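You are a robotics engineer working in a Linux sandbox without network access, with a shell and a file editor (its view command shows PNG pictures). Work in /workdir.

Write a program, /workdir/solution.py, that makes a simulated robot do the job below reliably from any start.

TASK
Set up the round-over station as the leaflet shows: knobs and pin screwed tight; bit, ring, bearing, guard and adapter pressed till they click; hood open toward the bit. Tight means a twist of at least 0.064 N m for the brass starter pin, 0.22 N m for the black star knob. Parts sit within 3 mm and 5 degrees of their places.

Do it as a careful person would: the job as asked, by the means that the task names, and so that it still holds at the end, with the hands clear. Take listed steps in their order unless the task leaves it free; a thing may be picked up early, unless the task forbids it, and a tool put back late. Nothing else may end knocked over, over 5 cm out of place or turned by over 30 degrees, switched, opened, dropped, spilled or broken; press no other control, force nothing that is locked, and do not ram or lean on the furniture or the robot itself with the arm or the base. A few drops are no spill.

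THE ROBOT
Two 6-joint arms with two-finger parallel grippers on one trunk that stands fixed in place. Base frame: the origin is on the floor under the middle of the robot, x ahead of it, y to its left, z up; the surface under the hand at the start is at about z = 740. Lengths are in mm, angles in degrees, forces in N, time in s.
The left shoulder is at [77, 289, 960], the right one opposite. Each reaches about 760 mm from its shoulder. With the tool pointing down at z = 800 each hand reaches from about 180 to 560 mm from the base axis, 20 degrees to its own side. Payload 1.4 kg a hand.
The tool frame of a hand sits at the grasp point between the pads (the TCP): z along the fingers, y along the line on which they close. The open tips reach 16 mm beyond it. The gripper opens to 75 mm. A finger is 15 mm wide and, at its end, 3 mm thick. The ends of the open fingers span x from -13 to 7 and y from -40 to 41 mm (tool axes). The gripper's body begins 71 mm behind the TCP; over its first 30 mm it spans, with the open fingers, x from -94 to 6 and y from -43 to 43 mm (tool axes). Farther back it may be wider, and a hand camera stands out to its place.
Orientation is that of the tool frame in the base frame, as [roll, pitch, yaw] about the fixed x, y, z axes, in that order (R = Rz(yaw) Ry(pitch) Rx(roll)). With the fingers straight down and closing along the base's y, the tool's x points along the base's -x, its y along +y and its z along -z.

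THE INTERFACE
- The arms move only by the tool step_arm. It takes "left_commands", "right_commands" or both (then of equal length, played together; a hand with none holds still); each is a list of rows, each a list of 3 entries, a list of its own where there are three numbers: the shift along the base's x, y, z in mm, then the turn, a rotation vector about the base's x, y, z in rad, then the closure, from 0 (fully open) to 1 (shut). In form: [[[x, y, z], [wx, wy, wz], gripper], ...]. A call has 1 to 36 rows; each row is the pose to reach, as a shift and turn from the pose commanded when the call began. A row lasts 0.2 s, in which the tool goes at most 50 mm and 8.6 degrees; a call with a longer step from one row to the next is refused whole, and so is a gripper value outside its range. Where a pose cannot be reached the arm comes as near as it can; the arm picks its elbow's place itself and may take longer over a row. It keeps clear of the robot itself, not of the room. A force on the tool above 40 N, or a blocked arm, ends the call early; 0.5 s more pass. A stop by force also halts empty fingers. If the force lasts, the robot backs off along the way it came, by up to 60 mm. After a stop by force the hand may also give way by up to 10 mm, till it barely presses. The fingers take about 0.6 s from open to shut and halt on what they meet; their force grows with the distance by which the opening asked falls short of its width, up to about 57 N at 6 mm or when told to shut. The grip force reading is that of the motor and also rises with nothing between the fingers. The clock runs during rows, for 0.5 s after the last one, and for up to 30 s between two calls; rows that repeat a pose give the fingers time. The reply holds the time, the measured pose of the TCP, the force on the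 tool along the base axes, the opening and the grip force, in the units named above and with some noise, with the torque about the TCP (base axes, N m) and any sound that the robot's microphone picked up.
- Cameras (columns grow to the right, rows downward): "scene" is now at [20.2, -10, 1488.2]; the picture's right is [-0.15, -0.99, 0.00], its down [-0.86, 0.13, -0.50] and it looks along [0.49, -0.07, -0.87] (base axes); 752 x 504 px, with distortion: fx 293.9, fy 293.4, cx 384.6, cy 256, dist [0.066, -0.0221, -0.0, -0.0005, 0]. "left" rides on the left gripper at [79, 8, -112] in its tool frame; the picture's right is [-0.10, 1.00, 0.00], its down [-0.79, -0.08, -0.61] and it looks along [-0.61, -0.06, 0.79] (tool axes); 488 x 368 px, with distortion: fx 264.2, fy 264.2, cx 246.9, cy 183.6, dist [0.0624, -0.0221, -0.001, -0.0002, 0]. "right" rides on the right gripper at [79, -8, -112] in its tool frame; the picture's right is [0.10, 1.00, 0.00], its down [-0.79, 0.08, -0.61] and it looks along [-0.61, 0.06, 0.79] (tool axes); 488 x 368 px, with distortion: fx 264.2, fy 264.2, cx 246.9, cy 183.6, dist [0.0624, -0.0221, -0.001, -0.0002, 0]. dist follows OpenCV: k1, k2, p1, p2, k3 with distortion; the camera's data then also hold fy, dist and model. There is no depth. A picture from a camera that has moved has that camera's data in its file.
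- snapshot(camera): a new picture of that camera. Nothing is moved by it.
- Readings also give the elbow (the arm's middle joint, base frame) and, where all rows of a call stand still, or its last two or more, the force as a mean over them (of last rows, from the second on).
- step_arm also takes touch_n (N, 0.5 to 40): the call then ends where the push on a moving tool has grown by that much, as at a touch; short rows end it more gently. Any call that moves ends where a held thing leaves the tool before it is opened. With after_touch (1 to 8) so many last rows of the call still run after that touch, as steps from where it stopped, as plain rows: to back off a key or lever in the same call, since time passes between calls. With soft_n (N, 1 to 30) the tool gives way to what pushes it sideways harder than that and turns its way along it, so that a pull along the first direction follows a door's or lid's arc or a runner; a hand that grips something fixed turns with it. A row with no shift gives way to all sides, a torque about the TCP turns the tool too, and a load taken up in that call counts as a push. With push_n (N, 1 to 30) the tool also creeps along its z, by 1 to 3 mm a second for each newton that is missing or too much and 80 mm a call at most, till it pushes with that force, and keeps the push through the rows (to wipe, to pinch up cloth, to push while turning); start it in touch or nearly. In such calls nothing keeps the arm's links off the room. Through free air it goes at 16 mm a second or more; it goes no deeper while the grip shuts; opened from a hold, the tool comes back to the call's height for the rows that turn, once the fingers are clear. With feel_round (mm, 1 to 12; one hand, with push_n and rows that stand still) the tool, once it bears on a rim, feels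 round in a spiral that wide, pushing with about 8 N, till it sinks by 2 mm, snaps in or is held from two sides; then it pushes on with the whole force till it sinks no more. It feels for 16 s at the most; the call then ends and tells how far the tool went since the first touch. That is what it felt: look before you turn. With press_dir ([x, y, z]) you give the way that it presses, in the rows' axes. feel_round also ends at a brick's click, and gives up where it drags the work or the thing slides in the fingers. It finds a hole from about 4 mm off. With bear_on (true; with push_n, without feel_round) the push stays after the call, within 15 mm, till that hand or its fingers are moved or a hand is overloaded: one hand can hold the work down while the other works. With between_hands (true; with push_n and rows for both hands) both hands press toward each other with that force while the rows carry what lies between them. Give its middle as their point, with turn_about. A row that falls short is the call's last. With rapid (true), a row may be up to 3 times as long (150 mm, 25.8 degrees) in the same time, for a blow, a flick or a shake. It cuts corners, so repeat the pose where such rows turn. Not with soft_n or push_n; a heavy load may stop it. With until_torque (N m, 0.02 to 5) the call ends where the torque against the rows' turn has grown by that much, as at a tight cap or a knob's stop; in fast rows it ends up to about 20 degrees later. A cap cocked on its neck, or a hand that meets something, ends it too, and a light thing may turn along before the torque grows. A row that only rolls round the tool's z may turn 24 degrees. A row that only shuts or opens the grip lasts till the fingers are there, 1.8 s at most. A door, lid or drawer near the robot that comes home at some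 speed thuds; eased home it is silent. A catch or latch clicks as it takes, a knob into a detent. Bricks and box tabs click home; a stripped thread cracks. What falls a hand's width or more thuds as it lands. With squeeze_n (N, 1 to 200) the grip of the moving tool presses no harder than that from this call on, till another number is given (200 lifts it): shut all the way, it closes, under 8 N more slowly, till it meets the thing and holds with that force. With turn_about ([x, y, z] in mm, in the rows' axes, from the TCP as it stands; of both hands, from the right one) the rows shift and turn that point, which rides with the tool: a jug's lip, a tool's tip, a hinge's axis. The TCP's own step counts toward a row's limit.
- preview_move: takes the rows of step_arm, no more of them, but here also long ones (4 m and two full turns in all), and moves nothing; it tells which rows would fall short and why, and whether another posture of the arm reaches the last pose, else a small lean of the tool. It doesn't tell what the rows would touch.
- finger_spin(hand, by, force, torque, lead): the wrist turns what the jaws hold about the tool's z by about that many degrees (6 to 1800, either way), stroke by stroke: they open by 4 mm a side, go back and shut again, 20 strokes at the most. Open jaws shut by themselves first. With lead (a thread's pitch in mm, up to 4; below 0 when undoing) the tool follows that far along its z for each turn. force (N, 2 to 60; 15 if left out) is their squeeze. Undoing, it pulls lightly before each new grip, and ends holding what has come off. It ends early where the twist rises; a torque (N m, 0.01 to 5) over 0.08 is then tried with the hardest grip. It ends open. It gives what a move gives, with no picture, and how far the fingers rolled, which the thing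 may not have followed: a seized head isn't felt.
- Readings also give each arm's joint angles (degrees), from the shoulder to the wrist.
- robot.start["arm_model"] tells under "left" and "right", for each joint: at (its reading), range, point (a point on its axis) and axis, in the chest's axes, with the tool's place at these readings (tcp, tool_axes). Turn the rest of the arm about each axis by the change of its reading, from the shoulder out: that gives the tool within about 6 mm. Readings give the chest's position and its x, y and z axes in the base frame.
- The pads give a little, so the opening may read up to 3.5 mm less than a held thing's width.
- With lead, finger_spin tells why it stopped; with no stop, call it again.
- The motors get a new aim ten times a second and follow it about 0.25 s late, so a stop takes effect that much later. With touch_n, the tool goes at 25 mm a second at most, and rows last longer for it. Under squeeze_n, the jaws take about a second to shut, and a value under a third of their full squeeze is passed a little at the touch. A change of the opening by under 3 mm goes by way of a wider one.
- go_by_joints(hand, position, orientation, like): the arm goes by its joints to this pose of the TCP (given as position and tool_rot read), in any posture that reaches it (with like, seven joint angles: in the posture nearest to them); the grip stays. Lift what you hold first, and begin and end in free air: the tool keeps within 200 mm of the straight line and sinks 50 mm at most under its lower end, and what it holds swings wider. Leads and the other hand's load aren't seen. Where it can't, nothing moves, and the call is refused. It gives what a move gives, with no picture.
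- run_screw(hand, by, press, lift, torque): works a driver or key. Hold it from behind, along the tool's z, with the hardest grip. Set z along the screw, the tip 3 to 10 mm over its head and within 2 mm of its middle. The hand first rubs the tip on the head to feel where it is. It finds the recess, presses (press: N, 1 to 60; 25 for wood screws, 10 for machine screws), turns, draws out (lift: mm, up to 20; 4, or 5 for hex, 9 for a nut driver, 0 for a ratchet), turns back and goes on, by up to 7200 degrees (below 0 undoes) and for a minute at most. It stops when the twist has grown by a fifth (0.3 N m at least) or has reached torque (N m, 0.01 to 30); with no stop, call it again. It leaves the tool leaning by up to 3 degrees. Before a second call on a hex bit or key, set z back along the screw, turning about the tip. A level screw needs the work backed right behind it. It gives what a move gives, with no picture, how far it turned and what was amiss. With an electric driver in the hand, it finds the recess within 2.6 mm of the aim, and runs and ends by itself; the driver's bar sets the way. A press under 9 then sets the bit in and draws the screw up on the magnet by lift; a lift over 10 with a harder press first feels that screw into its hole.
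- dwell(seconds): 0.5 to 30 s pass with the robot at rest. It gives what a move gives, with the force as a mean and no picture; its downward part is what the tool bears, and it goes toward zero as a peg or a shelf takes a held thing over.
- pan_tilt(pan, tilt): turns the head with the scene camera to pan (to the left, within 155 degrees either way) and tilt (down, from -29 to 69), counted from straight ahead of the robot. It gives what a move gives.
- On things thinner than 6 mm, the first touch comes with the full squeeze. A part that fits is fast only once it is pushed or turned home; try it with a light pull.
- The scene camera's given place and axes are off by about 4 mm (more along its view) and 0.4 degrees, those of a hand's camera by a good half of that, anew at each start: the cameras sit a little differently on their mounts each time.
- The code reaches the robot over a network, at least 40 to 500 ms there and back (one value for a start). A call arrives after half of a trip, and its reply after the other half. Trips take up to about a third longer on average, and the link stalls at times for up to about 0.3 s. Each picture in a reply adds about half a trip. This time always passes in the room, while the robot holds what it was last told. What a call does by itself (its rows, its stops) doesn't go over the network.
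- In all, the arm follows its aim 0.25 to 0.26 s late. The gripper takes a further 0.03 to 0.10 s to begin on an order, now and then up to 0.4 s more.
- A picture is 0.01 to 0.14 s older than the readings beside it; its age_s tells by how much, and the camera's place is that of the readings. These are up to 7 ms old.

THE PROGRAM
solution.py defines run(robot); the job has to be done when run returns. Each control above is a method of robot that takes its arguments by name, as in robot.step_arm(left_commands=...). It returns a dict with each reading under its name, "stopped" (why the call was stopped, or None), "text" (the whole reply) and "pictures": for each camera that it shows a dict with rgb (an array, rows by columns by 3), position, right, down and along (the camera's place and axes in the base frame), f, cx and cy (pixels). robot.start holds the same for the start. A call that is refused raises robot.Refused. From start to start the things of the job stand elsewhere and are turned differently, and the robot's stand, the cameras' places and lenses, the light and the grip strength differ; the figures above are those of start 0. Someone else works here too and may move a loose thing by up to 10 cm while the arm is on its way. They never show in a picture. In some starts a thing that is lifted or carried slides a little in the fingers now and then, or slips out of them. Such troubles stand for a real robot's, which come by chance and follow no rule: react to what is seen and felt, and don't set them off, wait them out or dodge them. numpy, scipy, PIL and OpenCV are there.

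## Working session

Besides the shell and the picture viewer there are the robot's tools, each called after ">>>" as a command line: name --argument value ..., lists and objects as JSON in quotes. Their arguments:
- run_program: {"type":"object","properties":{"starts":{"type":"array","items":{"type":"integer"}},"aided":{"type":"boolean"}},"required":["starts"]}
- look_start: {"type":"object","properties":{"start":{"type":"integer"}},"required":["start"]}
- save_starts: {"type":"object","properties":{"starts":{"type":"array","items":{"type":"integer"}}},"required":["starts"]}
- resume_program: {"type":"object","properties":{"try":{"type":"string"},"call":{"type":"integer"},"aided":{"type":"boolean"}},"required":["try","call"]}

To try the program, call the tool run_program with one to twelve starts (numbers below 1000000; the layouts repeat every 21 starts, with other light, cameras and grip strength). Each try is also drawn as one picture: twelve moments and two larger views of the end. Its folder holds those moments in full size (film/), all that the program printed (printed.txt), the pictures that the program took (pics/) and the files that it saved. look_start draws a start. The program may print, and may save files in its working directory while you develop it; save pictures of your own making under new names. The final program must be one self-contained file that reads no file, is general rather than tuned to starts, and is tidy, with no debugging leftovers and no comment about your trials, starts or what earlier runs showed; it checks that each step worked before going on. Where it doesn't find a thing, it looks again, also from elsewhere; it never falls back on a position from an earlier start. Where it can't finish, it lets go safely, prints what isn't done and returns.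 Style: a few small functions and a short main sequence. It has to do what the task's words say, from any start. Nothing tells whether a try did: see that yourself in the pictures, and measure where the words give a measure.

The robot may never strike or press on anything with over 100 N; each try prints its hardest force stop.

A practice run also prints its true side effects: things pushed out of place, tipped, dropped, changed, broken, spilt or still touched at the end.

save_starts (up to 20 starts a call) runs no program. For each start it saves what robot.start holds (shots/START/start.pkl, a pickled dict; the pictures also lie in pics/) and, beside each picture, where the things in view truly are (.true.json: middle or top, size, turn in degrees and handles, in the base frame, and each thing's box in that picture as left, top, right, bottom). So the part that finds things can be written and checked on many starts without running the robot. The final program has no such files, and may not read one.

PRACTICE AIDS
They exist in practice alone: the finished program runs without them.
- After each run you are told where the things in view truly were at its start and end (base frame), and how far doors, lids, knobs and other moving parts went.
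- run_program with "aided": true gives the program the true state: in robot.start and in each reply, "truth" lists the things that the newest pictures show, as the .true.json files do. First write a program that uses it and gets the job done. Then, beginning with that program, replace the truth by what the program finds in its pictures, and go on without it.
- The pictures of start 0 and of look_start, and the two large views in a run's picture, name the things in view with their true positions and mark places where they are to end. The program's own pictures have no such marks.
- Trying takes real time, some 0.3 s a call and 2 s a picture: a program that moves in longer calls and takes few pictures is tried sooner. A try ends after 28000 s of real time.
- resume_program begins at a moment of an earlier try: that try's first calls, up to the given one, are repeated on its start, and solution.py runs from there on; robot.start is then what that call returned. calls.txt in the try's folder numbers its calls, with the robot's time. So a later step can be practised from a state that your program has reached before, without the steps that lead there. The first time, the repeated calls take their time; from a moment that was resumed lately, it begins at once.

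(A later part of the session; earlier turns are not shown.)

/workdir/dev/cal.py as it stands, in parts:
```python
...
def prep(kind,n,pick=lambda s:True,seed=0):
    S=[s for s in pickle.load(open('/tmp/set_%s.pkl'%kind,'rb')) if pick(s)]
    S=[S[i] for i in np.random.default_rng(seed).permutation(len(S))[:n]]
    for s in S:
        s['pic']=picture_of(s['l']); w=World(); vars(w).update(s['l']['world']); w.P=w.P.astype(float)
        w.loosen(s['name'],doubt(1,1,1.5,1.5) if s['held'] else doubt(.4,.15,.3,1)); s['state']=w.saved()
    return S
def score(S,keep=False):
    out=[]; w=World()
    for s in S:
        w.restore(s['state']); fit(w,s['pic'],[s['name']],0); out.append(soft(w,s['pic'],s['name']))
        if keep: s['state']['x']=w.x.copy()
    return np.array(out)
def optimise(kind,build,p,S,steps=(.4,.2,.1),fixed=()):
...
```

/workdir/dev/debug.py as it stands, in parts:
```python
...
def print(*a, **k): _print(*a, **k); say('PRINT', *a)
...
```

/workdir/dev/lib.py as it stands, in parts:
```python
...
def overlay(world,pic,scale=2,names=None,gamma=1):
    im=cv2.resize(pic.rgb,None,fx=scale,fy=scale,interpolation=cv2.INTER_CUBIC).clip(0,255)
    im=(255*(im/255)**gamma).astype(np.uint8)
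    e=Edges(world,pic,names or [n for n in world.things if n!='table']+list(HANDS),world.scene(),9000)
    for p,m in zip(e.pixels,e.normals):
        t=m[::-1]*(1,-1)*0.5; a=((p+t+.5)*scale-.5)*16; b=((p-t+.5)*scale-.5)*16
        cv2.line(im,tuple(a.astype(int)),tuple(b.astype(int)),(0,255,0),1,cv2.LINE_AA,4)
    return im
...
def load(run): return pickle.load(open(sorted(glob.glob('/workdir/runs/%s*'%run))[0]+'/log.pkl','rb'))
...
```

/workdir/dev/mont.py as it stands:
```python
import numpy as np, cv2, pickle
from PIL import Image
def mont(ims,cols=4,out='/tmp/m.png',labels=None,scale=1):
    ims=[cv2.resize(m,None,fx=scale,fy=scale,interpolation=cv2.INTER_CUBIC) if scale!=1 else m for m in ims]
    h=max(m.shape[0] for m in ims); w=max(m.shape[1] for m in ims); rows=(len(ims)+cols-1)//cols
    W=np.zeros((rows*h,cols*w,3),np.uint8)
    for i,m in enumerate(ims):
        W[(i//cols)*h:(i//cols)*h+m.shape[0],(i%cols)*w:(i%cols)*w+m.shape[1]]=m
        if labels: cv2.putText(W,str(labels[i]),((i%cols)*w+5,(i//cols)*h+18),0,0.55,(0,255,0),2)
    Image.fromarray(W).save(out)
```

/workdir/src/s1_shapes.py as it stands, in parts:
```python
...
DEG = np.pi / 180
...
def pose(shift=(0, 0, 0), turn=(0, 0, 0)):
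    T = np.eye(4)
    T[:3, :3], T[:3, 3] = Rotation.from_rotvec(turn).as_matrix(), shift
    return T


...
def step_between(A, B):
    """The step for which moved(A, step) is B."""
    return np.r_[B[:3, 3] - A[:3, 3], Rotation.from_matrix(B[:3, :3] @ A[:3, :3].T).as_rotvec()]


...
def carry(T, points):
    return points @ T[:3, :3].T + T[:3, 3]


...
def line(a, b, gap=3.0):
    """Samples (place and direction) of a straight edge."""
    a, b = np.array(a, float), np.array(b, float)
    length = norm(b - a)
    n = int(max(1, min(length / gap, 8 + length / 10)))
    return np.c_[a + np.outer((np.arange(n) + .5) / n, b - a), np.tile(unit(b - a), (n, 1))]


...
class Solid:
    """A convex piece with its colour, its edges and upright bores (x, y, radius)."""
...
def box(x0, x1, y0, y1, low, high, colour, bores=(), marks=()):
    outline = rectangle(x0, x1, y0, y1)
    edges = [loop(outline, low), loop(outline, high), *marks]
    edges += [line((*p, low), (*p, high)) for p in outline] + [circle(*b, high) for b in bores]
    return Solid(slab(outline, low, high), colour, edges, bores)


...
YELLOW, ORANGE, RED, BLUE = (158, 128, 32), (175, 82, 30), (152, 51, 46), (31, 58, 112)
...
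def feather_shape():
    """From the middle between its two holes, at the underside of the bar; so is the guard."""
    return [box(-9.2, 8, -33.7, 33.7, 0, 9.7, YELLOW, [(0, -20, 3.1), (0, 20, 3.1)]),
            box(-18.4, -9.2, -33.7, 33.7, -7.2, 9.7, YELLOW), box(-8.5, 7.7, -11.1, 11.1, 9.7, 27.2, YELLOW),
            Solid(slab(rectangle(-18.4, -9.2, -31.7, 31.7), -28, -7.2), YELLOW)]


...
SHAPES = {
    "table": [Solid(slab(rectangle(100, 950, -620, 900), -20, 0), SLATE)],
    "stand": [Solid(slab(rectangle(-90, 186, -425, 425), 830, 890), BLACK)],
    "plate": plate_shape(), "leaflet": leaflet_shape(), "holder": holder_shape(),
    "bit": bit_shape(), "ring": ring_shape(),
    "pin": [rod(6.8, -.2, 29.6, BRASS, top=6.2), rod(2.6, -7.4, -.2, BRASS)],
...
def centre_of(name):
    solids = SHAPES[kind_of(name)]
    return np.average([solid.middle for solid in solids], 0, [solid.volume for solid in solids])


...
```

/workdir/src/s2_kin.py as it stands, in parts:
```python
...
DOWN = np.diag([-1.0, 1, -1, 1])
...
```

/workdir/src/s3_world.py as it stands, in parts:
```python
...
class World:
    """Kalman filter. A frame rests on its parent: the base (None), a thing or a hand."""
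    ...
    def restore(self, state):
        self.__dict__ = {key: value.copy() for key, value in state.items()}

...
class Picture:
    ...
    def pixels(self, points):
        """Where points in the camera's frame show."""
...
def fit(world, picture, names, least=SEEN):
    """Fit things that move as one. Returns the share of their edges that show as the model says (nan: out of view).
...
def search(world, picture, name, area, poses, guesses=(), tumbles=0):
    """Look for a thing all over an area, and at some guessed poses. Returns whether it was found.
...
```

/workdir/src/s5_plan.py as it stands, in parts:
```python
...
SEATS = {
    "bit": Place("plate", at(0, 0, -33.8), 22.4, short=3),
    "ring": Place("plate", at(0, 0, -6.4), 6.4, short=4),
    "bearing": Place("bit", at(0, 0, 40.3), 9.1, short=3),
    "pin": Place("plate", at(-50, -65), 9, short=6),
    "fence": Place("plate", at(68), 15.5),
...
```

View /tmp/m.png

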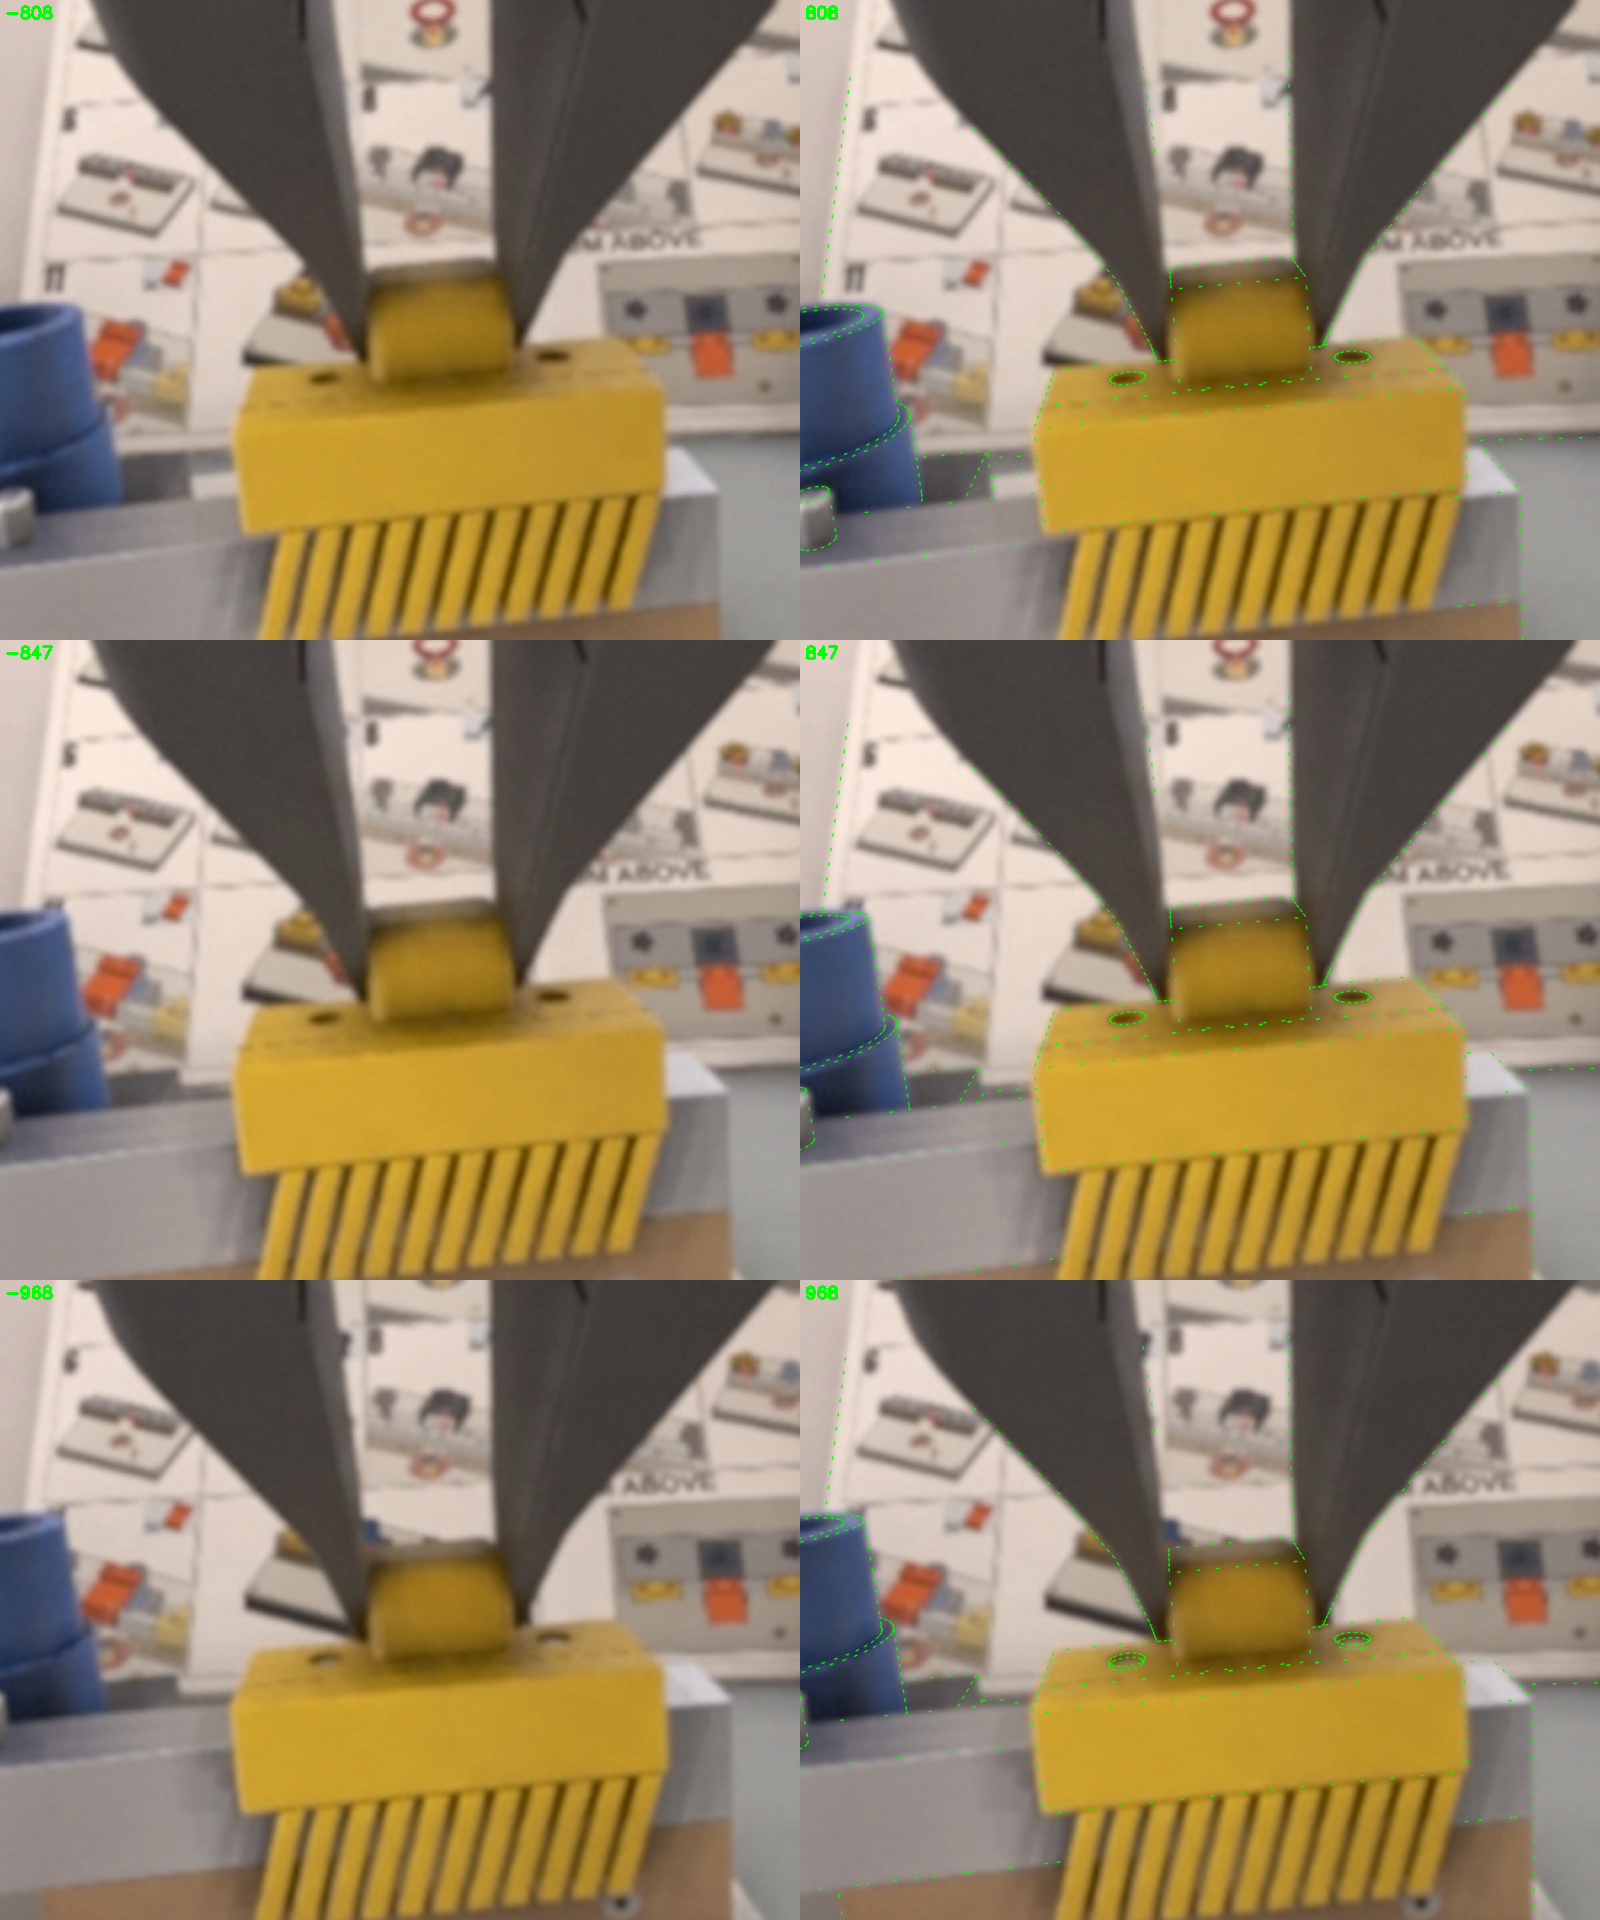

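```bash
cd /workdir/dev; cat lib.py; cat > fb.py <<'E'
from lib import *
import glob,re
rows=[]
for run in sorted(glob.glob('/workdir/runs/02[35]_*')):
    L=open(run+'/trace.txt').read().split('\n'); name=None; mode=''
    for i,l in enumerate(L):
        m=re.search(r'MOVE (.*?) (left|right) \(.*> (\w+) (True|False) \(.* y(\S+) t(\S+)\)',l)
        if m: name=m.group(1) if m.group(4)=='True' else None; mode=''; pitch=m.group(6); yaw=m.group(5)
        w=l.split()
        if len(w)==2:
            mode=w[1]
            if mode=='withdraw': name=None
        if mode=='insert' and name and 'feather' in name and ' look ' in l and ' v ' in L[i-1]:
            v=list(map(float,re.findall(r'-?[\d.]+',L[i-1].split(' v ')[1])))
            if v[2]<12:
                t=[x for x in re.findall(r'<(\d+) (-?\d+) (\d+) y(\S+) t(\d+)',l) if 825<int(x[2])<845]
                e=re.search(name+r' [\d.nan]+ \((\S+) (\S+) (\S+)',l)
                t=min(t,key=lambda x:abs(int(x[1])-float(e.group(2))))
                rows.append((int(t[2]),run[-3:],w[0],pitch,yaw,t[0],t[1],t[3],t[4],v))
for r in sorted(rows): print(*r)
E
python3 fb.py
```

```text
import os; os.environ['OMP_NUM_THREADS']='1'; os.environ['OPENBLAS_NUM_THREADS']='1'
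import sys,pickle,time,glob,json
sys.path.insert(0,'/workdir/dev')
for f in sorted(glob.glob('/workdir/src/s[0-9]*.py')): exec(compile(open(f).read(),f,'exec'))
from mont import mont
np.set_printoptions(precision=1,suppress=True,linewidth=200)
def tool_of(r,h): return pose(r[h+'_position'],Rotation.from_euler('xyz',r[h+'_tool_rot'],degrees=True).as_rotvec())
def q_of(r,h): return np.radians(np.delete(r[h+'_joint angles'],2))
def overlay(world,pic,scale=2,names=None,gamma=1):
    im=cv2.resize(pic.rgb,None,fx=scale,fy=scale,interpolation=cv2.INTER_CUBIC).clip(0,255)
    im=(255*(im/255)**gamma).astype(np.uint8)
    e=Edges(world,pic,names or [n for n in world.things if n!='table']+list(HANDS),world.scene(),9000)
    for p,m in zip(e.pixels,e.normals):
        t=m[::-1]*(1,-1)*0.5; a=((p+t+.5)*scale-.5)*16; b=((p-t+.5)*scale-.5)*16
        cv2.line(im,tuple(a.astype(int)),tuple(b.astype(int)),(0,255,0),1,cv2.LINE_AA,4)
    return im
def ps(T): return '(%.1f %.1f %.1f y%.1f t%.1f)'%(*T[:3,3],yaw_of(T)/DEG,tilt_of(T)/DEG)

def load(run): return pickle.load(open(sorted(glob.glob('/workdir/runs/%s*'%run))[0]+'/log.pkl','rb'))
def picture_of(l):
    cam=l['kw']['camera']; d=dict(l['reply']['pictures'][cam])
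    if d['rgb'].ndim<3: d['rgb']=cv2.imdecode(d['rgb'],1)
    return Picture(d,cam)
830 109 #576 39.9 0.4 455 -122 0 1 [-0.1, 1.1, -1.1, 0.1, 0.0, -0.2, -1.0, 0.0, 7.0]
830 109 #605 24.9 0.4 455 62 1 1 [0.3, 1.0, -0.6, 0.0, -0.2, -0.2, -2.0, 1.0, 6.0]
830 111 #788 30.1 0.1 504 12 0 1 [0.6, 0.5, -1.6, -0.0, -0.2, 0.7, -2.0, -1.0, 8.0]
830 113 #782 40.0 -89.0 455 -123 1 0 [0.1, -0.5, -2.3, -0.2, -0.3, 0.2, 0.0, 2.0, 9.0]
830 113 #808 10.0 -88.9 454 61 1 0 [1.2, 0.0, -1.1, -0.4, -0.2, -0.3, 1.0, -1.0, 9.0]
830 114 #587 40.0 -89.9 455 -122 0 1 [-1.4, -1.6, -2.5, -0.4, 0.4, -0.4, -1.0, 3.0, 7.0]
830 114 #622 10.0 -89.9 455 62 1 1 [0.1, -0.4, -1.7, 0.2, 0.4, -0.0, -0.0, -1.0, 6.0]
830 116 #562 39.9 -0.7 455 -122 0 1 [1.6, 1.3, -1.8, 0.0, -0.5, 0.6, -1.0, -1.0, 7.0]
830 116 #637 10.1 -90.8 455 62 1 1 [-0.5, 1.8, -1.5, 0.2, 0.2, -0.8, 1.0, -0.0, 7.0]
830 119 #1017 40.1 0.2 455 -122 1 0 [3.3, 1.2, -2.1, 0.1, -1.3, 0.5, -1.0, 0.0, 10.0]
830 119 #1304 40.0 0.3 455 -122 1 1 [1.1, -1.2, -0.2, -0.2, -0.2, -0.6, -4.0, -0.0, 10.0]
830 119 #1496 25.0 0.3 455 62 0 1 [1.1, 0.3, -1.9, -0.0, -0.1, -0.2, -1.0, 1.0, 12.0]
830 119 #966 40.1 0.2 455 -122 0 2 [2.7, 0.8, -2.4, 0.0, -0.6, 0.3, -1.0, -1.0, 9.0]
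830 119 #981 40.1 0.2 455 -122 1 1 [2.4, 0.5, -2.5, 0.0, -0.7, 0.5, -1.0, -0.0, 9.0]
830 120 #575 55.0 -0.9 454 -222 1 0 [0.3, -0.3, 0.3, -0.2, 0.3, 0.1, -11.0, -1.0, 13.0]
830 122 #1057 24.9 88.7 504 -172 0 1 [0.1, 1.8, -2.4, 0.1, 0.1, 0.2, 2.0, -0.0, 10.0]
830 122 #1085 24.9 -1.2 505 12 0 1 [1.3, 0.8, -2.2, 0.1, -0.2, 0.2, -0.0, -0.0, 7.0]
830 123 #957 40.0 0.4 454 -122 0 1 [0.7, 1.5, -1.2, 0.2, -0.3, 0.1, -1.0, 0.0, 5.0]
830 124 #690 40.0 -90.9 455 -122 0 1 [-1.0, -0.3, -1.3, -0.7, 0.4, -0.1, -1.0, 2.0, 13.0]
830 126 #614 40.0 -90.3 455 -123 1 1 [-1.4, 1.0, -0.6, 0.3, 0.0, -0.1, 1.0, 1.0, 8.0]
830 126 #644 10.0 -90.3 454 62 0 1 [0.2, 0.1, -2.4, -0.1, -0.4, 0.3, 1.0, -2.0, 10.0]
830 127 #602 50.0 0.7 454 -222 0 0 [2.0, 0.5, -0.8, 0.1, -0.6, 0.5, -5.0, -0.0, 8.0]
830 127 #642 25.1 0.7 454 -38 0 1 [0.7, 0.6, -2.3, -0.1, -0.2, 0.0, -0.0, -1.0, 9.0]
830 128 #754 30.0 0.4 505 -172 0 1 [0.2, 0.2, -0.7, 0.2, 0.1, 0.1, -1.0, 0.0, 6.0]
830 138 #1414 45.1 -0.3 505 112 0 0 [1.6, 0.5, -1.5, 0.3, -0.2, 0.1, -7.0, 1.0, 11.0]
830 138 #968 40.1 -0.2 505 -72 0 1 [1.6, -0.0, -0.9, -0.2, -0.6, 0.1, -2.0, -0.0, 9.0]
831 111 #723 30.0 90.1 505 -172 0 2 [0.2, 0.7, 0.1, 0.0, -0.1, 0.2, 1.0, -0.0, 6.0]
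831 120 #628 25.0 -0.8 454 -38 0 1 [0.4, 0.7, -1.1, -0.3, -0.7, 0.4, -1.0, -0.0, 8.0]
831 123 #996 20.0 0.4 454 62 -1 1 [0.9, 1.2, -1.0, 0.1, -0.2, 0.5, -0.0, -1.0, 12.0]
831 124 #720 10.0 -90.9 455 62 -1 2 [0.9, -0.2, -1.4, 0.2, 0.1, 0.3, -0.0, 0.0, 7.0]
835 119 #1284 40.0 0.3 455 -122 1 1 [0.4, -1.2, 6.8, -0.3, -0.2, -0.4, -4.0, -1.0, 9.0]
835 128 #742 30.0 0.4 505 -172 0 2 [-0.4, -0.0, 4.6, 0.2, -0.1, -0.1, -2.0, 0.0, 5.0]
835 128 #792 30.0 0.4 504 12 0 2 [0.3, 0.8, 3.3, 0.3, -0.2, 0.2, -1.0, 0.0, 8.0]
836 119 #1420 25.0 0.3 454 62 0 2 [-0.0, -0.5, 5.5, 0.0, 0.0, 0.1, -1.0, -0.0, 9.0]
836 119 #928 40.1 0.2 455 -122 0 1 [0.6, 0.1, 6.0, -0.3, -0.1, 0.5, -2.0, -0.0, 9.0]
836 138 #903 40.1 -0.2 505 -72 0 2 [1.6, 1.3, 3.9, 0.4, -0.6, 0.5, -2.0, 0.0, 11.0]
836 138 #930 40.1 -0.2 505 -72 0 2 [0.6, -0.3, 3.8, -0.4, -0.5, 0.3, -2.0, -1.0, 9.0]
836 138 #953 40.1 -0.2 505 -72 0 2 [0.5, 0.1, 3.5, -0.6, -0.4, 0.3, -3.0, -0.0, 10.0]
837 111 #757 30.1 0.1 504 12 -1 1 [0.3, 0.7, 6.6, 0.3, -0.2, 0.4, -1.0, 0.0, 6.0]
837 116 #548 39.9 -0.7 455 -122 -1 1 [1.0, 1.0, 4.7, 0.0, -0.2, -0.0, -1.0, -0.0, 6.0]
837 116 #612 10.1 -90.8 455 62 1 0 [-0.7, 1.1, 5.2, 0.2, -0.0, -0.7, 1.0, -1.0, 7.0]
837 119 #1292 40.0 0.3 455 -122 1 1 [-0.0, 0.0, 5.7, 0.1, 0.2, -0.1, -4.0, -1.0, 7.0]
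837 119 #1334 25.0 0.3 454 62 0 2 [0.4, 0.2, 5.2, 0.1, 0.1, 0.2, -2.0, 1.0, 12.0]
837 119 #1346 25.0 0.3 454 61 0 2 [1.0, 0.0, 6.8, 0.0, -0.4, 0.2, -0.0, -0.0, 6.0]
837 119 #1357 25.0 0.3 454 61 0 2 [0.9, -0.1, 6.1, 0.0, -0.2, 0.3, -0.0, 0.0, 9.0]
837 119 #1366 25.0 0.3 454 61 0 2 [0.7, -0.0, 5.9, 0.1, -0.1, 0.2, -1.0, 0.0, 9.0]
837 119 #1380 25.0 0.3 454 62 0 2 [0.3, -0.3, 4.5, 0.1, -0.2, 0.0, -2.0, 1.0, 14.0]
837 119 #1390 25.0 0.3 454 61 0 2 [0.4, 0.3, 4.6, 0.1, -0.3, 0.3, -1.0, 1.0, 12.0]
837 119 #1399 25.0 0.3 454 61 0 2 [-0.3, 0.4, 7.6, -0.1, -0.0, 0.3, -2.0, 0.0, 10.0]
837 119 #1409 25.0 0.3 454 61 0 2 [0.8, 0.3, 5.0, 0.1, -0.1, 0.2, -2.0, 1.0, 11.0]
837 119 #1431 25.0 0.3 454 62 0 2 [1.1, 0.2, 4.2, 0.0, -0.2, 0.2, -2.0, 1.0, 11.0]
837 119 #1442 25.0 0.3 454 62 0 2 [0.9, 0.3, 5.7, -0.2, -0.1, 0.0, -1.0, 0.0, 10.0]
837 119 #1452 25.0 0.3 454 62 0 2 [1.1, 0.4, 5.0, 0.0, -0.2, 0.2, -2.0, 1.0, 10.0]
837 119 #895 40.1 0.2 454 -123 -1 2 [0.6, 0.7, 5.6, 0.1, -0.4, 0.3, -1.0, -0.0, 8.0]
837 119 #906 40.1 0.2 454 -123 -1 2 [0.6, 0.5, 5.7, -0.0, -0.5, 0.3, -2.0, 1.0, 7.0]
837 119 #940 40.1 0.2 455 -122 0 2 [1.9, 1.7, 4.9, 0.2, -0.6, 0.6, -2.0, -0.0, 9.0]
837 120 #610 25.0 -0.8 454 -38 -1 1 [0.3, 0.4, 5.1, -0.0, -0.2, 0.0, 0.0, -0.0, 6.0]
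837 123 #982 20.0 0.4 454 62 -1 2 [0.5, -0.2, 5.9, -0.1, -0.0, 0.0, 1.0, 0.0, 9.0]
837 138 #1001 25.1 -0.3 504 112 0 3 [-0.7, 0.7, 5.8, -0.1, -0.4, 0.2, -2.0, -0.0, 9.0]
837 138 #1013 25.1 -0.3 504 112 0 3 [-1.0, -0.1, 5.3, 0.1, -0.1, 0.1, -1.0, 0.0, 9.0]
837 138 #1028 25.1 -0.3 504 112 0 3 [-0.9, 0.3, 6.4, 0.2, 0.1, -0.0, -2.0, 0.0, 10.0]
837 138 #1042 25.1 -0.3 504 112 0 3 [-1.2, 1.2, 6.1, -0.0, -0.0, -0.1, -2.0, -1.0, 10.0]
837 138 #1057 25.1 -0.3 504 112 0 3 [-1.1, 0.8, 5.8, 0.0, 0.1, -0.0, -2.0, -1.0, 8.0]
837 138 #1071 25.1 -0.3 504 112 0 3 [-1.8, 1.1, 5.0, 0.4, 0.0, 0.1, -3.0, -0.0, 11.0]
837 138 #1086 25.1 -0.3 504 111 0 3 [-1.7, 0.8, 6.4, -0.1, 0.1, -0.0, -2.0, 0.0, 8.0]
837 138 #1100 25.1 -0.3 504 111 0 3 [-1.7, 0.9, 5.9, 0.2, 0.1, 0.1, -3.0, 0.0, 8.0]
837 138 #1113 25.1 -0.3 504 112 0 4 [-1.9, 1.3, 4.5, 0.1, 0.0, 0.0, -3.0, 0.0, 15.0]
837 138 #1128 25.1 -0.3 504 112 0 3 [-1.4, 1.4, 5.0, 0.2, -0.0, -0.1, -4.0, 0.0, 12.0]
837 138 #1143 25.1 -0.3 504 112 0 3 [-1.3, 1.6, 4.5, 0.3, 0.2, -0.0, -4.0, 1.0, 11.0]
837 138 #815 40.1 -0.2 505 -72 0 2 [0.7, 1.0, 5.3, 0.1, -0.4, 0.4, -1.0, -0.0, 8.0]
837 138 #827 40.1 -0.2 504 -73 0 2 [0.9, 0.3, 5.4, -0.2, -0.3, 0.1, -2.0, 0.0, 6.0]
837 138 #847 40.1 -0.2 505 -72 0 2 [1.7, 1.7, 4.3, 0.3, -0.3, 0.4, -4.0, 1.0, 10.0]
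837 138 #860 40.1 -0.2 505 -72 0 2 [0.9, 1.0, 4.1, 0.0, -0.6, 0.2, -3.0, 1.0, 11.0]
837 138 #872 40.1 -0.2 505 -72 0 2 [1.0, 1.2, 4.4, -0.1, -0.5, 0.2, -3.0, 0.0, 8.0]
837 138 #887 40.1 -0.2 505 -72 0 2 [1.3, 1.1, 4.8, -0.1, -0.5, 0.1, -2.0, -0.0, 10.0]
837 138 #916 40.1 -0.2 505 -72 0 2 [1.2, 0.9, 3.8, 0.3, -0.6, 0.4, -4.0, 2.0, 8.0]
837 138 #991 25.1 -0.3 504 111 0 3 [-0.3, 0.2, 6.8, 0.1, 0.0, 0.2, -0.0, 0.0, 8.0]
838 116 #588 10.1 -90.8 454 62 2 0 [-0.1, 0.8, 7.5, 0.2, -0.1, 0.1, 1.0, -1.0, 7.0]
838 116 #601 10.1 -90.8 454 62 2 0 [-1.3, 0.5, 6.7, -0.1, -0.0, 0.2, 1.0, -0.0, 9.0]
838 116 #625 10.1 -90.8 455 61 2 0 [-0.6, 0.7, 6.3, -0.1, -0.1, -0.0, 1.0, -0.0, 8.0]
838 119 #953 40.1 0.2 454 -124 -1 2 [1.4, 0.8, 5.4, 0.3, -0.9, 0.3, -3.0, 1.0, 10.0]
839 111 #771 30.1 0.1 502 11 -1 1 [-0.7, 0.4, 7.4, 0.1, 0.2, -0.1, -1.0, 1.0, 10.0]
839 113 #757 40.0 -89.0 452 -122 0 1 [-2.5, -0.2, 7.2, -0.2, 0.5, -0.2, -0.0, 1.0, 7.0]
839 113 #769 40.0 -89.0 453 -124 0 1 [-0.5, -0.2, 8.0, -0.5, 0.2, -0.0, 1.0, 1.0, 8.0]
839 114 #610 10.0 -89.9 452 63 1 1 [-2.2, 1.1, 7.5, 0.1, 0.3, 0.1, 0.0, -0.0, 6.0]
839 119 #1004 40.1 0.2 452 -122 0 2 [0.5, 1.1, 7.0, 0.1, -0.2, 0.0, -1.0, -1.0, 9.0]
839 119 #1027 40.1 0.2 453 -125 0 1 [1.5, -0.1, 6.7, -0.2, -0.5, 0.2, -2.0, -2.0, 10.0]
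839 119 #916 40.1 0.2 454 -125 -1 2 [1.4, -0.5, 7.3, 0.1, -0.5, -0.1, -3.0, 1.0, 7.0]
839 119 #991 40.1 0.2 452 -123 0 1 [0.6, 1.0, 6.4, 0.1, -0.4, 0.2, -1.0, -2.0, 8.0]
839 120 #600 25.0 -0.8 452 -37 -1 0 [-1.4, 1.4, 8.2, 0.5, 0.1, 0.2, 0.0, -1.0, 7.0]
839 124 #627 40.0 -90.9 452 -123 0 1 [-1.4, 0.6, 8.0, -0.3, 0.4, -0.4, -1.0, 1.0, 6.0]
839 124 #636 40.0 -90.9 452 -124 0 1 [-1.0, 0.7, 7.8, 0.1, 0.4, 0.3, 1.0, 0.0, 6.0]
839 124 #645 40.0 -90.9 452 -124 0 0 [-1.6, 0.1, 8.1, -0.1, 0.1, 0.1, 0.0, 1.0, 7.0]
839 124 #656 40.0 -90.9 454 -124 0 1 [-0.9, -1.1, 8.3, -0.3, 0.2, 0.0, 1.0, 1.0, 7.0]
839 124 #666 40.0 -90.9 452 -124 0 1 [-2.7, -1.3, 7.4, -0.6, 0.9, -0.3, 0.0, 1.0, 9.0]
839 124 #675 40.0 -90.9 454 -125 0 1 [-1.7, -2.3, 8.0, -1.1, 0.1, -0.3, 1.0, 1.0, 9.0]
839 126 #562 40.0 -90.3 454 -125 1 1 [-0.2, 0.8, 8.3, 0.1, 0.2, 0.3, 1.0, -1.0, 5.0]
839 126 #572 40.0 -90.3 452 -125 1 1 [-3.5, -0.6, 8.1, -0.3, 0.7, -0.1, 1.0, 0.0, 8.0]
839 127 #629 25.1 0.7 453 -39 0 1 [-0.5, 0.3, 8.1, -0.0, -0.1, 0.1, -0.0, -1.0, 5.0]
839 138 #941 40.1 -0.2 504 -75 0 2 [1.8, -0.5, 6.9, 0.1, -0.6, 0.3, -2.0, -1.0, 8.0]
840 126 #585 40.0 -90.3 453 -124 1 2 [-2.1, -0.1, 8.5, -0.5, 0.4, -0.0, -0.0, 1.0, 8.0]
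840 126 #596 40.0 -90.3 452 -125 1 1 [-2.3, 0.1, 7.7, -0.2, 0.5, -0.1, 0.0, 1.0, 8.0]
```

```bash
cd /workdir/dev; cat cal.py; ls c_*.py; cat c_guard.py; cat > t1.py <<'E'
from lib import *
L=load('025_start138'); N={l['n']:l for l in L}
for n,name in [(802,'right featherboard'),(808,'right featherboard'),(847,'right featherboard'),(941,'right featherboard'),(953,'right featherboard'),(958,'right featherboard'),(968,'right featherboard'),(972,'right featherboard'),(981,'left featherboard'),(986,'left featherboard'),(1001,'left featherboard'),(1113,'left featherboard')]:
    w=World(); vars(w).update(N[n]['world']); s=step_between(w.pose('fence')@SEATS[name].rest,w.pose(name)); h=inv(w.pose('left'))@w.pose(name)
    print(n,s[:3],s[3:]/DEG,'inhand',h[:3,3],Rotation.from_matrix((DOWN@h)[:3,:3]).as_rotvec()/DEG)
E
python3 t1.py
```

```text
from lib import *
def soft(w,pic,name):
    e=Edges(w,pic,[name],w.scene())
    if len(e.points)<12: return 0,0
    p,o=pic.profiles(e,4); f,wt=nearest_peaks(p,o,np.zeros(len(p)),1)
    return np.mean((wt>0)*np.exp(-.5*(f/.6)**2)),np.mean((wt>0)&(abs(f)<1))
def prep(kind,n,pick=lambda s:True,seed=0):
    S=[s for s in pickle.load(open('/tmp/set_%s.pkl'%kind,'rb')) if pick(s)]
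    S=[S[i] for i in np.random.default_rng(seed).permutation(len(S))[:n]]
    for s in S:
        s['pic']=picture_of(s['l']); w=World(); vars(w).update(s['l']['world']); w.P=w.P.astype(float)
        w.loosen(s['name'],doubt(1,1,1.5,1.5) if s['held'] else doubt(.4,.15,.3,1)); s['state']=w.saved()
    return S
def score(S,keep=False):
    out=[]; w=World()
    for s in S:
        w.restore(s['state']); fit(w,s['pic'],[s['name']],0); out.append(soft(w,s['pic'],s['name']))
        if keep: s['state']['x']=w.x.copy()
    return np.array(out)
def optimise(kind,build,p,S,steps=(.4,.2,.1),fixed=()):
    def f(p): SHAPES[kind]=build(**p); return score(S)[:,0].mean()
    print('old',score(S).mean(0).round(3).tolist()); best=f(p); print('start %.3f'%best,flush=True)
    for d in steps:
        for k in p:
            if k in fixed: continue
            for sgn in (1,-1):
                moved_=False
                while True:
                    q=dict(p); q[k]=round(p[k]+sgn*d,2); v=f(q)
                    if v<=best+.0005: break
                    p,best,moved_=q,v,True
                if moved_: break
        SHAPES[kind]=build(**p); print(d,score(S).mean(0).round(3).tolist(),p,flush=True)
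    return p
def cone(r0,r1,low,high,colour,bore=0,barrel=True):
    rims=[circle(0,0,r0,low),circle(0,0,r1,high)]+[circle(0,0,bore,z) for z in (low,high) if bore]
    return Solid(np.vstack(rims)[:,:3],colour,rims,[(0,0,bore)] if bore else [],(0,0,max(r0,r1),low,high))
c_ad.py
c_hood.py
c_knob.py
c_pin.py
c_ring.py
c_ring2.py
c_ring3.py
802 [107.1 328.8 -10.5] [ 0.3  0.8 -2.5] inhand [12.  -0.1 27.1] [ 0.2 40.7  0.4]
808 [-4.2  0.2 16.5] [-0.  -0.2 -0. ] inhand [12.  -0.1 27.1] [ 0.1 40.8  0.4]
847 [ 0.9 -0.4  6.4] [ 0.2 -1.   0.4] inhand [12.  -0.2 27.2] [ 0.2 41.   0.4]
941 [ 0.6 -3.   8.7] [-0.1 -1.2  0.1] inhand [12.3 -0.1 26.9] [ 0.2 42.   0.4]
953 [ 1.  -0.4  5.7] [-1.1 -3.7 -0.3] inhand [12.2 -0.  27. ] [-0.3 39.3 -0.2]
958 [-4.8 -0.7 17.2] [-0.4 -0.9 -0.1] inhand [12.2 -0.  27. ] [-0.3 39.1 -0.3]
968 [ 1.5 -0.1 -0.4] [-0.3 -0.9 -0. ] inhand [12.3 -0.  26.9] [-0.4 39.4 -0.4]
972 [-0.  -0.3  0.7] [0.4 0.7 0.6] inhand [33.9  0.5 51.9] [ 0.5 40.4  0.2]
981 [110.8 227.3 -10.8] [ 0.5  1.5 -3.2] inhand [ 7.   0.3 29. ] [ 0.5 26.5 -0.3]
986 [-3.4 -1.1 20. ] [-0.3 -0.2  0.3] inhand [ 7.   0.3 29. ] [ 0.7 26.7 -0.2]
1001 [-0.4 -0.5  7. ] [-0.2 -0.8  0.1] inhand [ 7.2  0.3 29. ] [ 0.7 27.3 -0.2]
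1113 [-0.4 -0.3  6.9] [-0.2 -0.7 -0.2] inhand [ 7.4  0.2 29. ] [ 0.5 28.2 -0.3]cat: c_guard.py: No such file or directory
```

```bash
cd /workdir/dev; grep -l "set_%s" *.py; ls -la /tmp/set_*; cat sets.py 2>/dev/null; cat c_hood.py; cat zo.py
```

```text
cal.py
mkset.py
-rw-r--r-- 1 agent agent 40440857 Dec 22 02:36 /tmp/set_adapter.pkl
-rw-r--r-- 1 agent agent 61828761 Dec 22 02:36 /tmp/set_bearing.pkl
-rw-r--r-- 1 agent agent 67652290 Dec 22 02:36 /tmp/set_bit.pkl
-rw-r--r-- 1 agent agent 65347219 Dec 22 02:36 /tmp/set_featherboard.pkl
-rw-r--r-- 1 agent agent 68720260 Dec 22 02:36 /tmp/set_fence.pkl
-rw-r--r-- 1 agent agent 55005612 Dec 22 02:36 /tmp/set_guard.pkl
-rw-r--r-- 1 agent agent 49677354 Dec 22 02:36 /tmp/set_hood.pkl
-rw-r--r-- 1 agent agent 74615670 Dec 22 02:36 /tmp/set_knob.pkl
-rw-r--r-- 1 agent agent 72170526 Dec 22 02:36 /tmp/set_pin.pkl
-rw-r--r-- 1 agent agent 69553947 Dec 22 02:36 /tmp/set_ring.pkl
from cal import *
S=prep('hood',50,lambda s:s['tilt'] is not None and s['tilt']<20)
def hood(x0,x1,y,t,z0,z1,z2,r,b,zs,rf,zf,zb):
    outer, inner = rectangle(x0,x1,-y,y), rectangle(x0,x1-t,-y+t,y-t)
    foot = outer + inner[::-1]
    edges = [loop(outer, z2), loop(foot, z0), line((*inner[0], z1), (*inner[3], z1))]
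    edges += [line((*p, z0), (*p, z2)) for p in outer] + [line((*p, z0), (*p, z1)) for p in inner[::3]]
    walls = rectangle(x0,x1,-y,-y+t), rectangle(x0,x1,y-t,y), rectangle(x1-t,x1,-y,y)
    return [Solid(slab(outer, z1, z2), GREY, edges), Solid(np.vstack([circle(0,0,rf,zf),circle(0,0,r,zs)])[:,:3],GREY,[circle(0,0,rf,zf),circle(0,0,r,zs),circle(0,0,b,zb)],[(0,0,b)],(0,0,r,zf,zs)),
            *[Solid(slab(wall, z0, z1), GREY) for wall in walls]]
optimise('hood',hood,dict(x0=-27.8,x1=28.,y=29.2,t=3.3,z0=0.5,z1=32.4,z2=35.2,r=15.6,b=12.7,zs=54,rf=15.6,zf=37,zb=54),S,(.5,.25),())
# zo.py name radius run:n run:-n ... zoomed crops about a thing
from lib import *
name=sys.argv[1].replace('_',' '); r=int(sys.argv[2]); ims=[]; C={}
for a in sys.argv[3:]:
    run,ns=a.split(':')
    if run not in C: C[run]={l['n']:l for l in load(run)}
    for n in eval('[%s]'%ns):
        l=C[run][abs(n)]; pic=picture_of(l); w=World(); vars(w).update(l['world']); sc=200/r
        p=pic.pixels(carry(inv(w.pose(pic.frame))@w.pose(name),centre_of(name)))
        im=overlay(w,pic,sc,gamma=.75) if n>0 else cv2.resize((255*(pic.rgb/255)**.75).astype(np.uint8),None,fx=sc,fy=sc,interpolation=cv2.INTER_CUBIC)
        ims.append((cv2.getRectSubPix(im,(400,400),tuple(map(float,(p+.5)*sc)))[::-1,::-1].copy(),'%s %d'%(run[-3:],n)))
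mont([i for i,_ in ims],4,labels=[l for _,l in ims])
```

```bash
cd /workdir/dev; cat mkset.py; cat > sheet.py <<'E'
# sheet.py kind n radius seed [o]: crops from the set
from cal import *
kind=sys.argv[1]; S=prep(kind,int(sys.argv[2]),lambda s:True,int(sys.argv[4])); ims=[]
for s in S:
    w=World(); w.restore(s['state']); pic=s['pic']; name=s['name']; c=carry(inv(w.pose(pic.frame))@w.pose(name),centre_of(name)); r=float(sys.argv[3])*264/norm(c); sc=200/r
    p=pic.pixels(c)
    if len(sys.argv)>5: fit(w,pic,[name],0); im=overlay(w,pic,sc,[name],gamma=.75)
    else: im=cv2.resize((255*(pic.rgb/255)**.75).astype(np.uint8),None,fx=sc,fy=sc,interpolation=cv2.INTER_CUBIC)
    ims.append(cv2.getRectSubPix(im,(400,400),tuple(map(float,(p+.5)*sc)))[::-1,::-1].copy())
mont(ims,4,labels=list(range(len(ims))))
E
python3 sheet.py featherboard 12 50 1
```

```text
# collect looks per kind into small pickles
from lib import *
import collections
S=collections.defaultdict(list)
for run in sorted(glob.glob('/workdir/runs/023*')+glob.glob('/workdir/runs/022*')):
    L=pickle.load(open(run+'/log.pkl','rb')); seen=collections.Counter()
    for l in L:
        if 'shares' not in l: continue
        for n,s in l['shares'].items():
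            if n in('plate','holder') or not s>.4: continue
            par=l['world']['parent'][n]; key=(kind_of(n),par in HANDS); seen[key]+=1
            if seen[key]>(5 if par in HANDS else 4): continue
            t=[t for t in l['reply'].get('truth') or [] if kind_of(n) in t['name'].split()[-1]]
            S[kind_of(n)].append(dict(run=run[14:],name=n,held=par in HANDS,tilt=t[0]['tilt'] if t else None,l=l))
for k,v in S.items(): pickle.dump(v,open('/tmp/set_%s.pkl'%k,'wb')); print(k,len(v))
```

View /tmp/m.png

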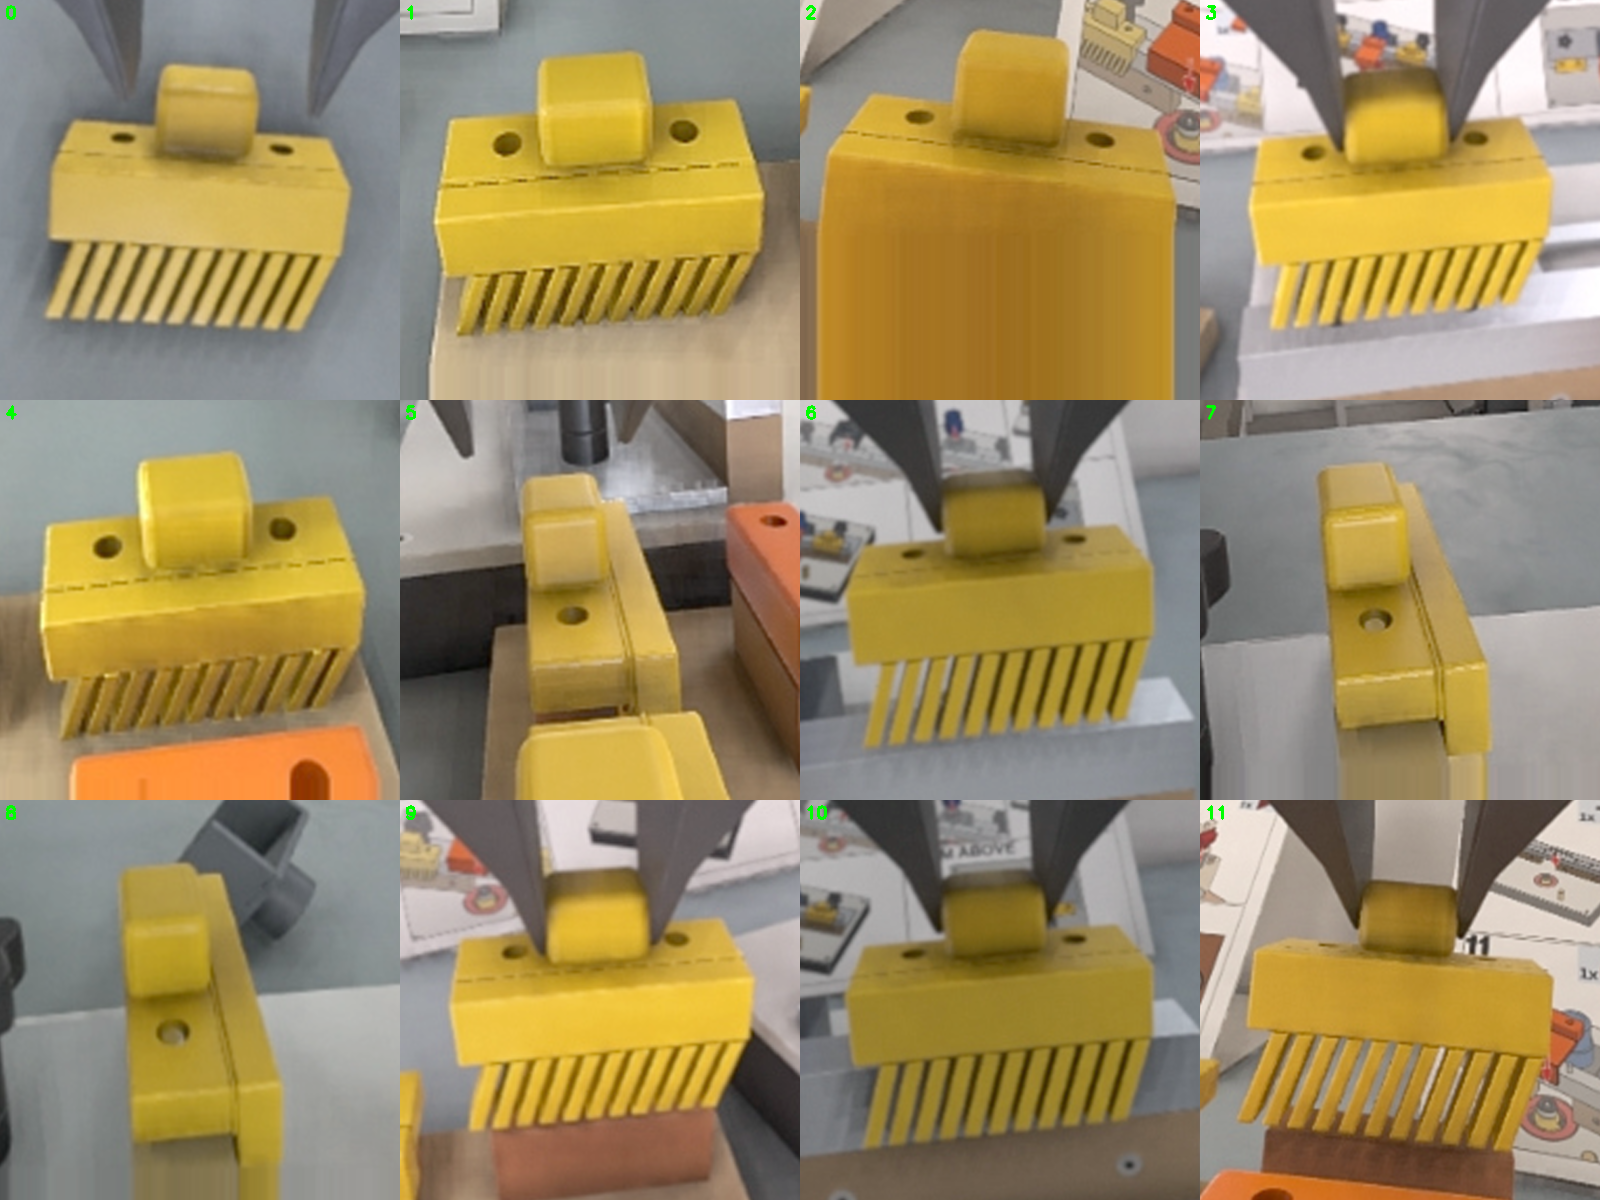

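```bash
cd /workdir/dev; cat > c_fb.py <<'E'
from cal import *
S=prep('featherboard',44,lambda s:True)
def feather(x0,x1,xl,y,z1,zl,r,hx0,hx1,hy,hz0,hz,fx,fb,fy,pitch,w,slant,fz):
    sides=[fy-pitch*i+k for i in range(10) for k in (0,-w)]
    edges=[line((fx,a,zl),(fx,a+slant,fz),4) for a in sides]+[line((fx,a+slant,fz),(fx,a+slant-w,fz)) for a in sides[::2]]
    comb=[(x,a+k,z) for x in (fx,fb) for a in (sides[0],sides[-1]) for k,z in ((0,zl),(slant,fz))]
    return [box(x0,x1,-y,y,0,z1,YELLOW,[(0,-20,r),(0,20,r)]),box(xl,x0,-y,y,zl,z1,YELLOW),box(hx0,hx1,-hy,hy,hz0,hz,YELLOW),Solid(comb,YELLOW,edges)]
p=dict(x0=-9.2,x1=8,xl=-18.4,y=33.7,z1=9.7,zl=-7.2,r=3.1,hx0=-8.5,hx1=7.7,hy=11.1,hz0=9.7,hz=27.2,fx=-17.5,fb=-10,fy=29,pitch=6.4,w=4,slant=7,fz=-27.5)
if __name__=='__main__':
    best=[]
    for fy,pitch,slant in product((27.5,29,30.5),(6.2,6.4,6.6),(5,7,9)):
        q=dict(p,fy=fy,pitch=pitch,slant=slant); SHAPES['featherboard']=feather(**q); best.append((score(S[:16])[:,0].mean(),fy,pitch,slant))
    print(sorted(best)[-4:],flush=True); _,p['fy'],p['pitch'],p['slant']=max(best)
    SHAPES['featherboard']=feather_shape()
    optimise('featherboard',feather,p,S,(.6,.3,.1),('fb',))
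E
time timeout 570 python3 c_fb.py
```

```text
[(np.float64(0.6232271521699674), 30.5, 6.2, 5), (np.float64(0.6236952063355629), 27.5, 6.4, 7), (np.float64(0.6238307388207539), 27.5, 6.2, 7), (np.float64(0.6252607910361685), 27.5, 6.2, 9)]
old [0.666, 0.788]
start 0.608
0.6 [0.638, 0.766] {'x0': -9.2, 'x1': 8, 'xl': -18.4, 'y': 33.1, 'z1': 9.7, 'zl': -7.2, 'r': 3.1, 'hx0': -9.1, 'hx1': 7.7, 'hy': 11.7, 'hz0': 8.5, 'hz': 27.2, 'fx': -18.1, 'fb': -10, 'fy': 27.5, 'pitch': 6.2, 'w': 4, 'slant': 9.6, 'fz': -27.5}
0.3 [0.653, 0.785] {'x0': -9.2, 'x1': 8, 'xl': -18.4, 'y': 33.4, 'z1': 9.7, 'zl': -7.2, 'r': 3.1, 'hx0': -9.1, 'hx1': 8.3, 'hy': 11.4, 'hz0': 8.5, 'hz': 26.9, 'fx': -18.4, 'fb': -10, 'fy': 27.5, 'pitch': 6.2, 'w': 4, 'slant': 9.6, 'fz': -27.5}
real	9m30.044s
user	9m9.579s
sys	0m1.640s
```

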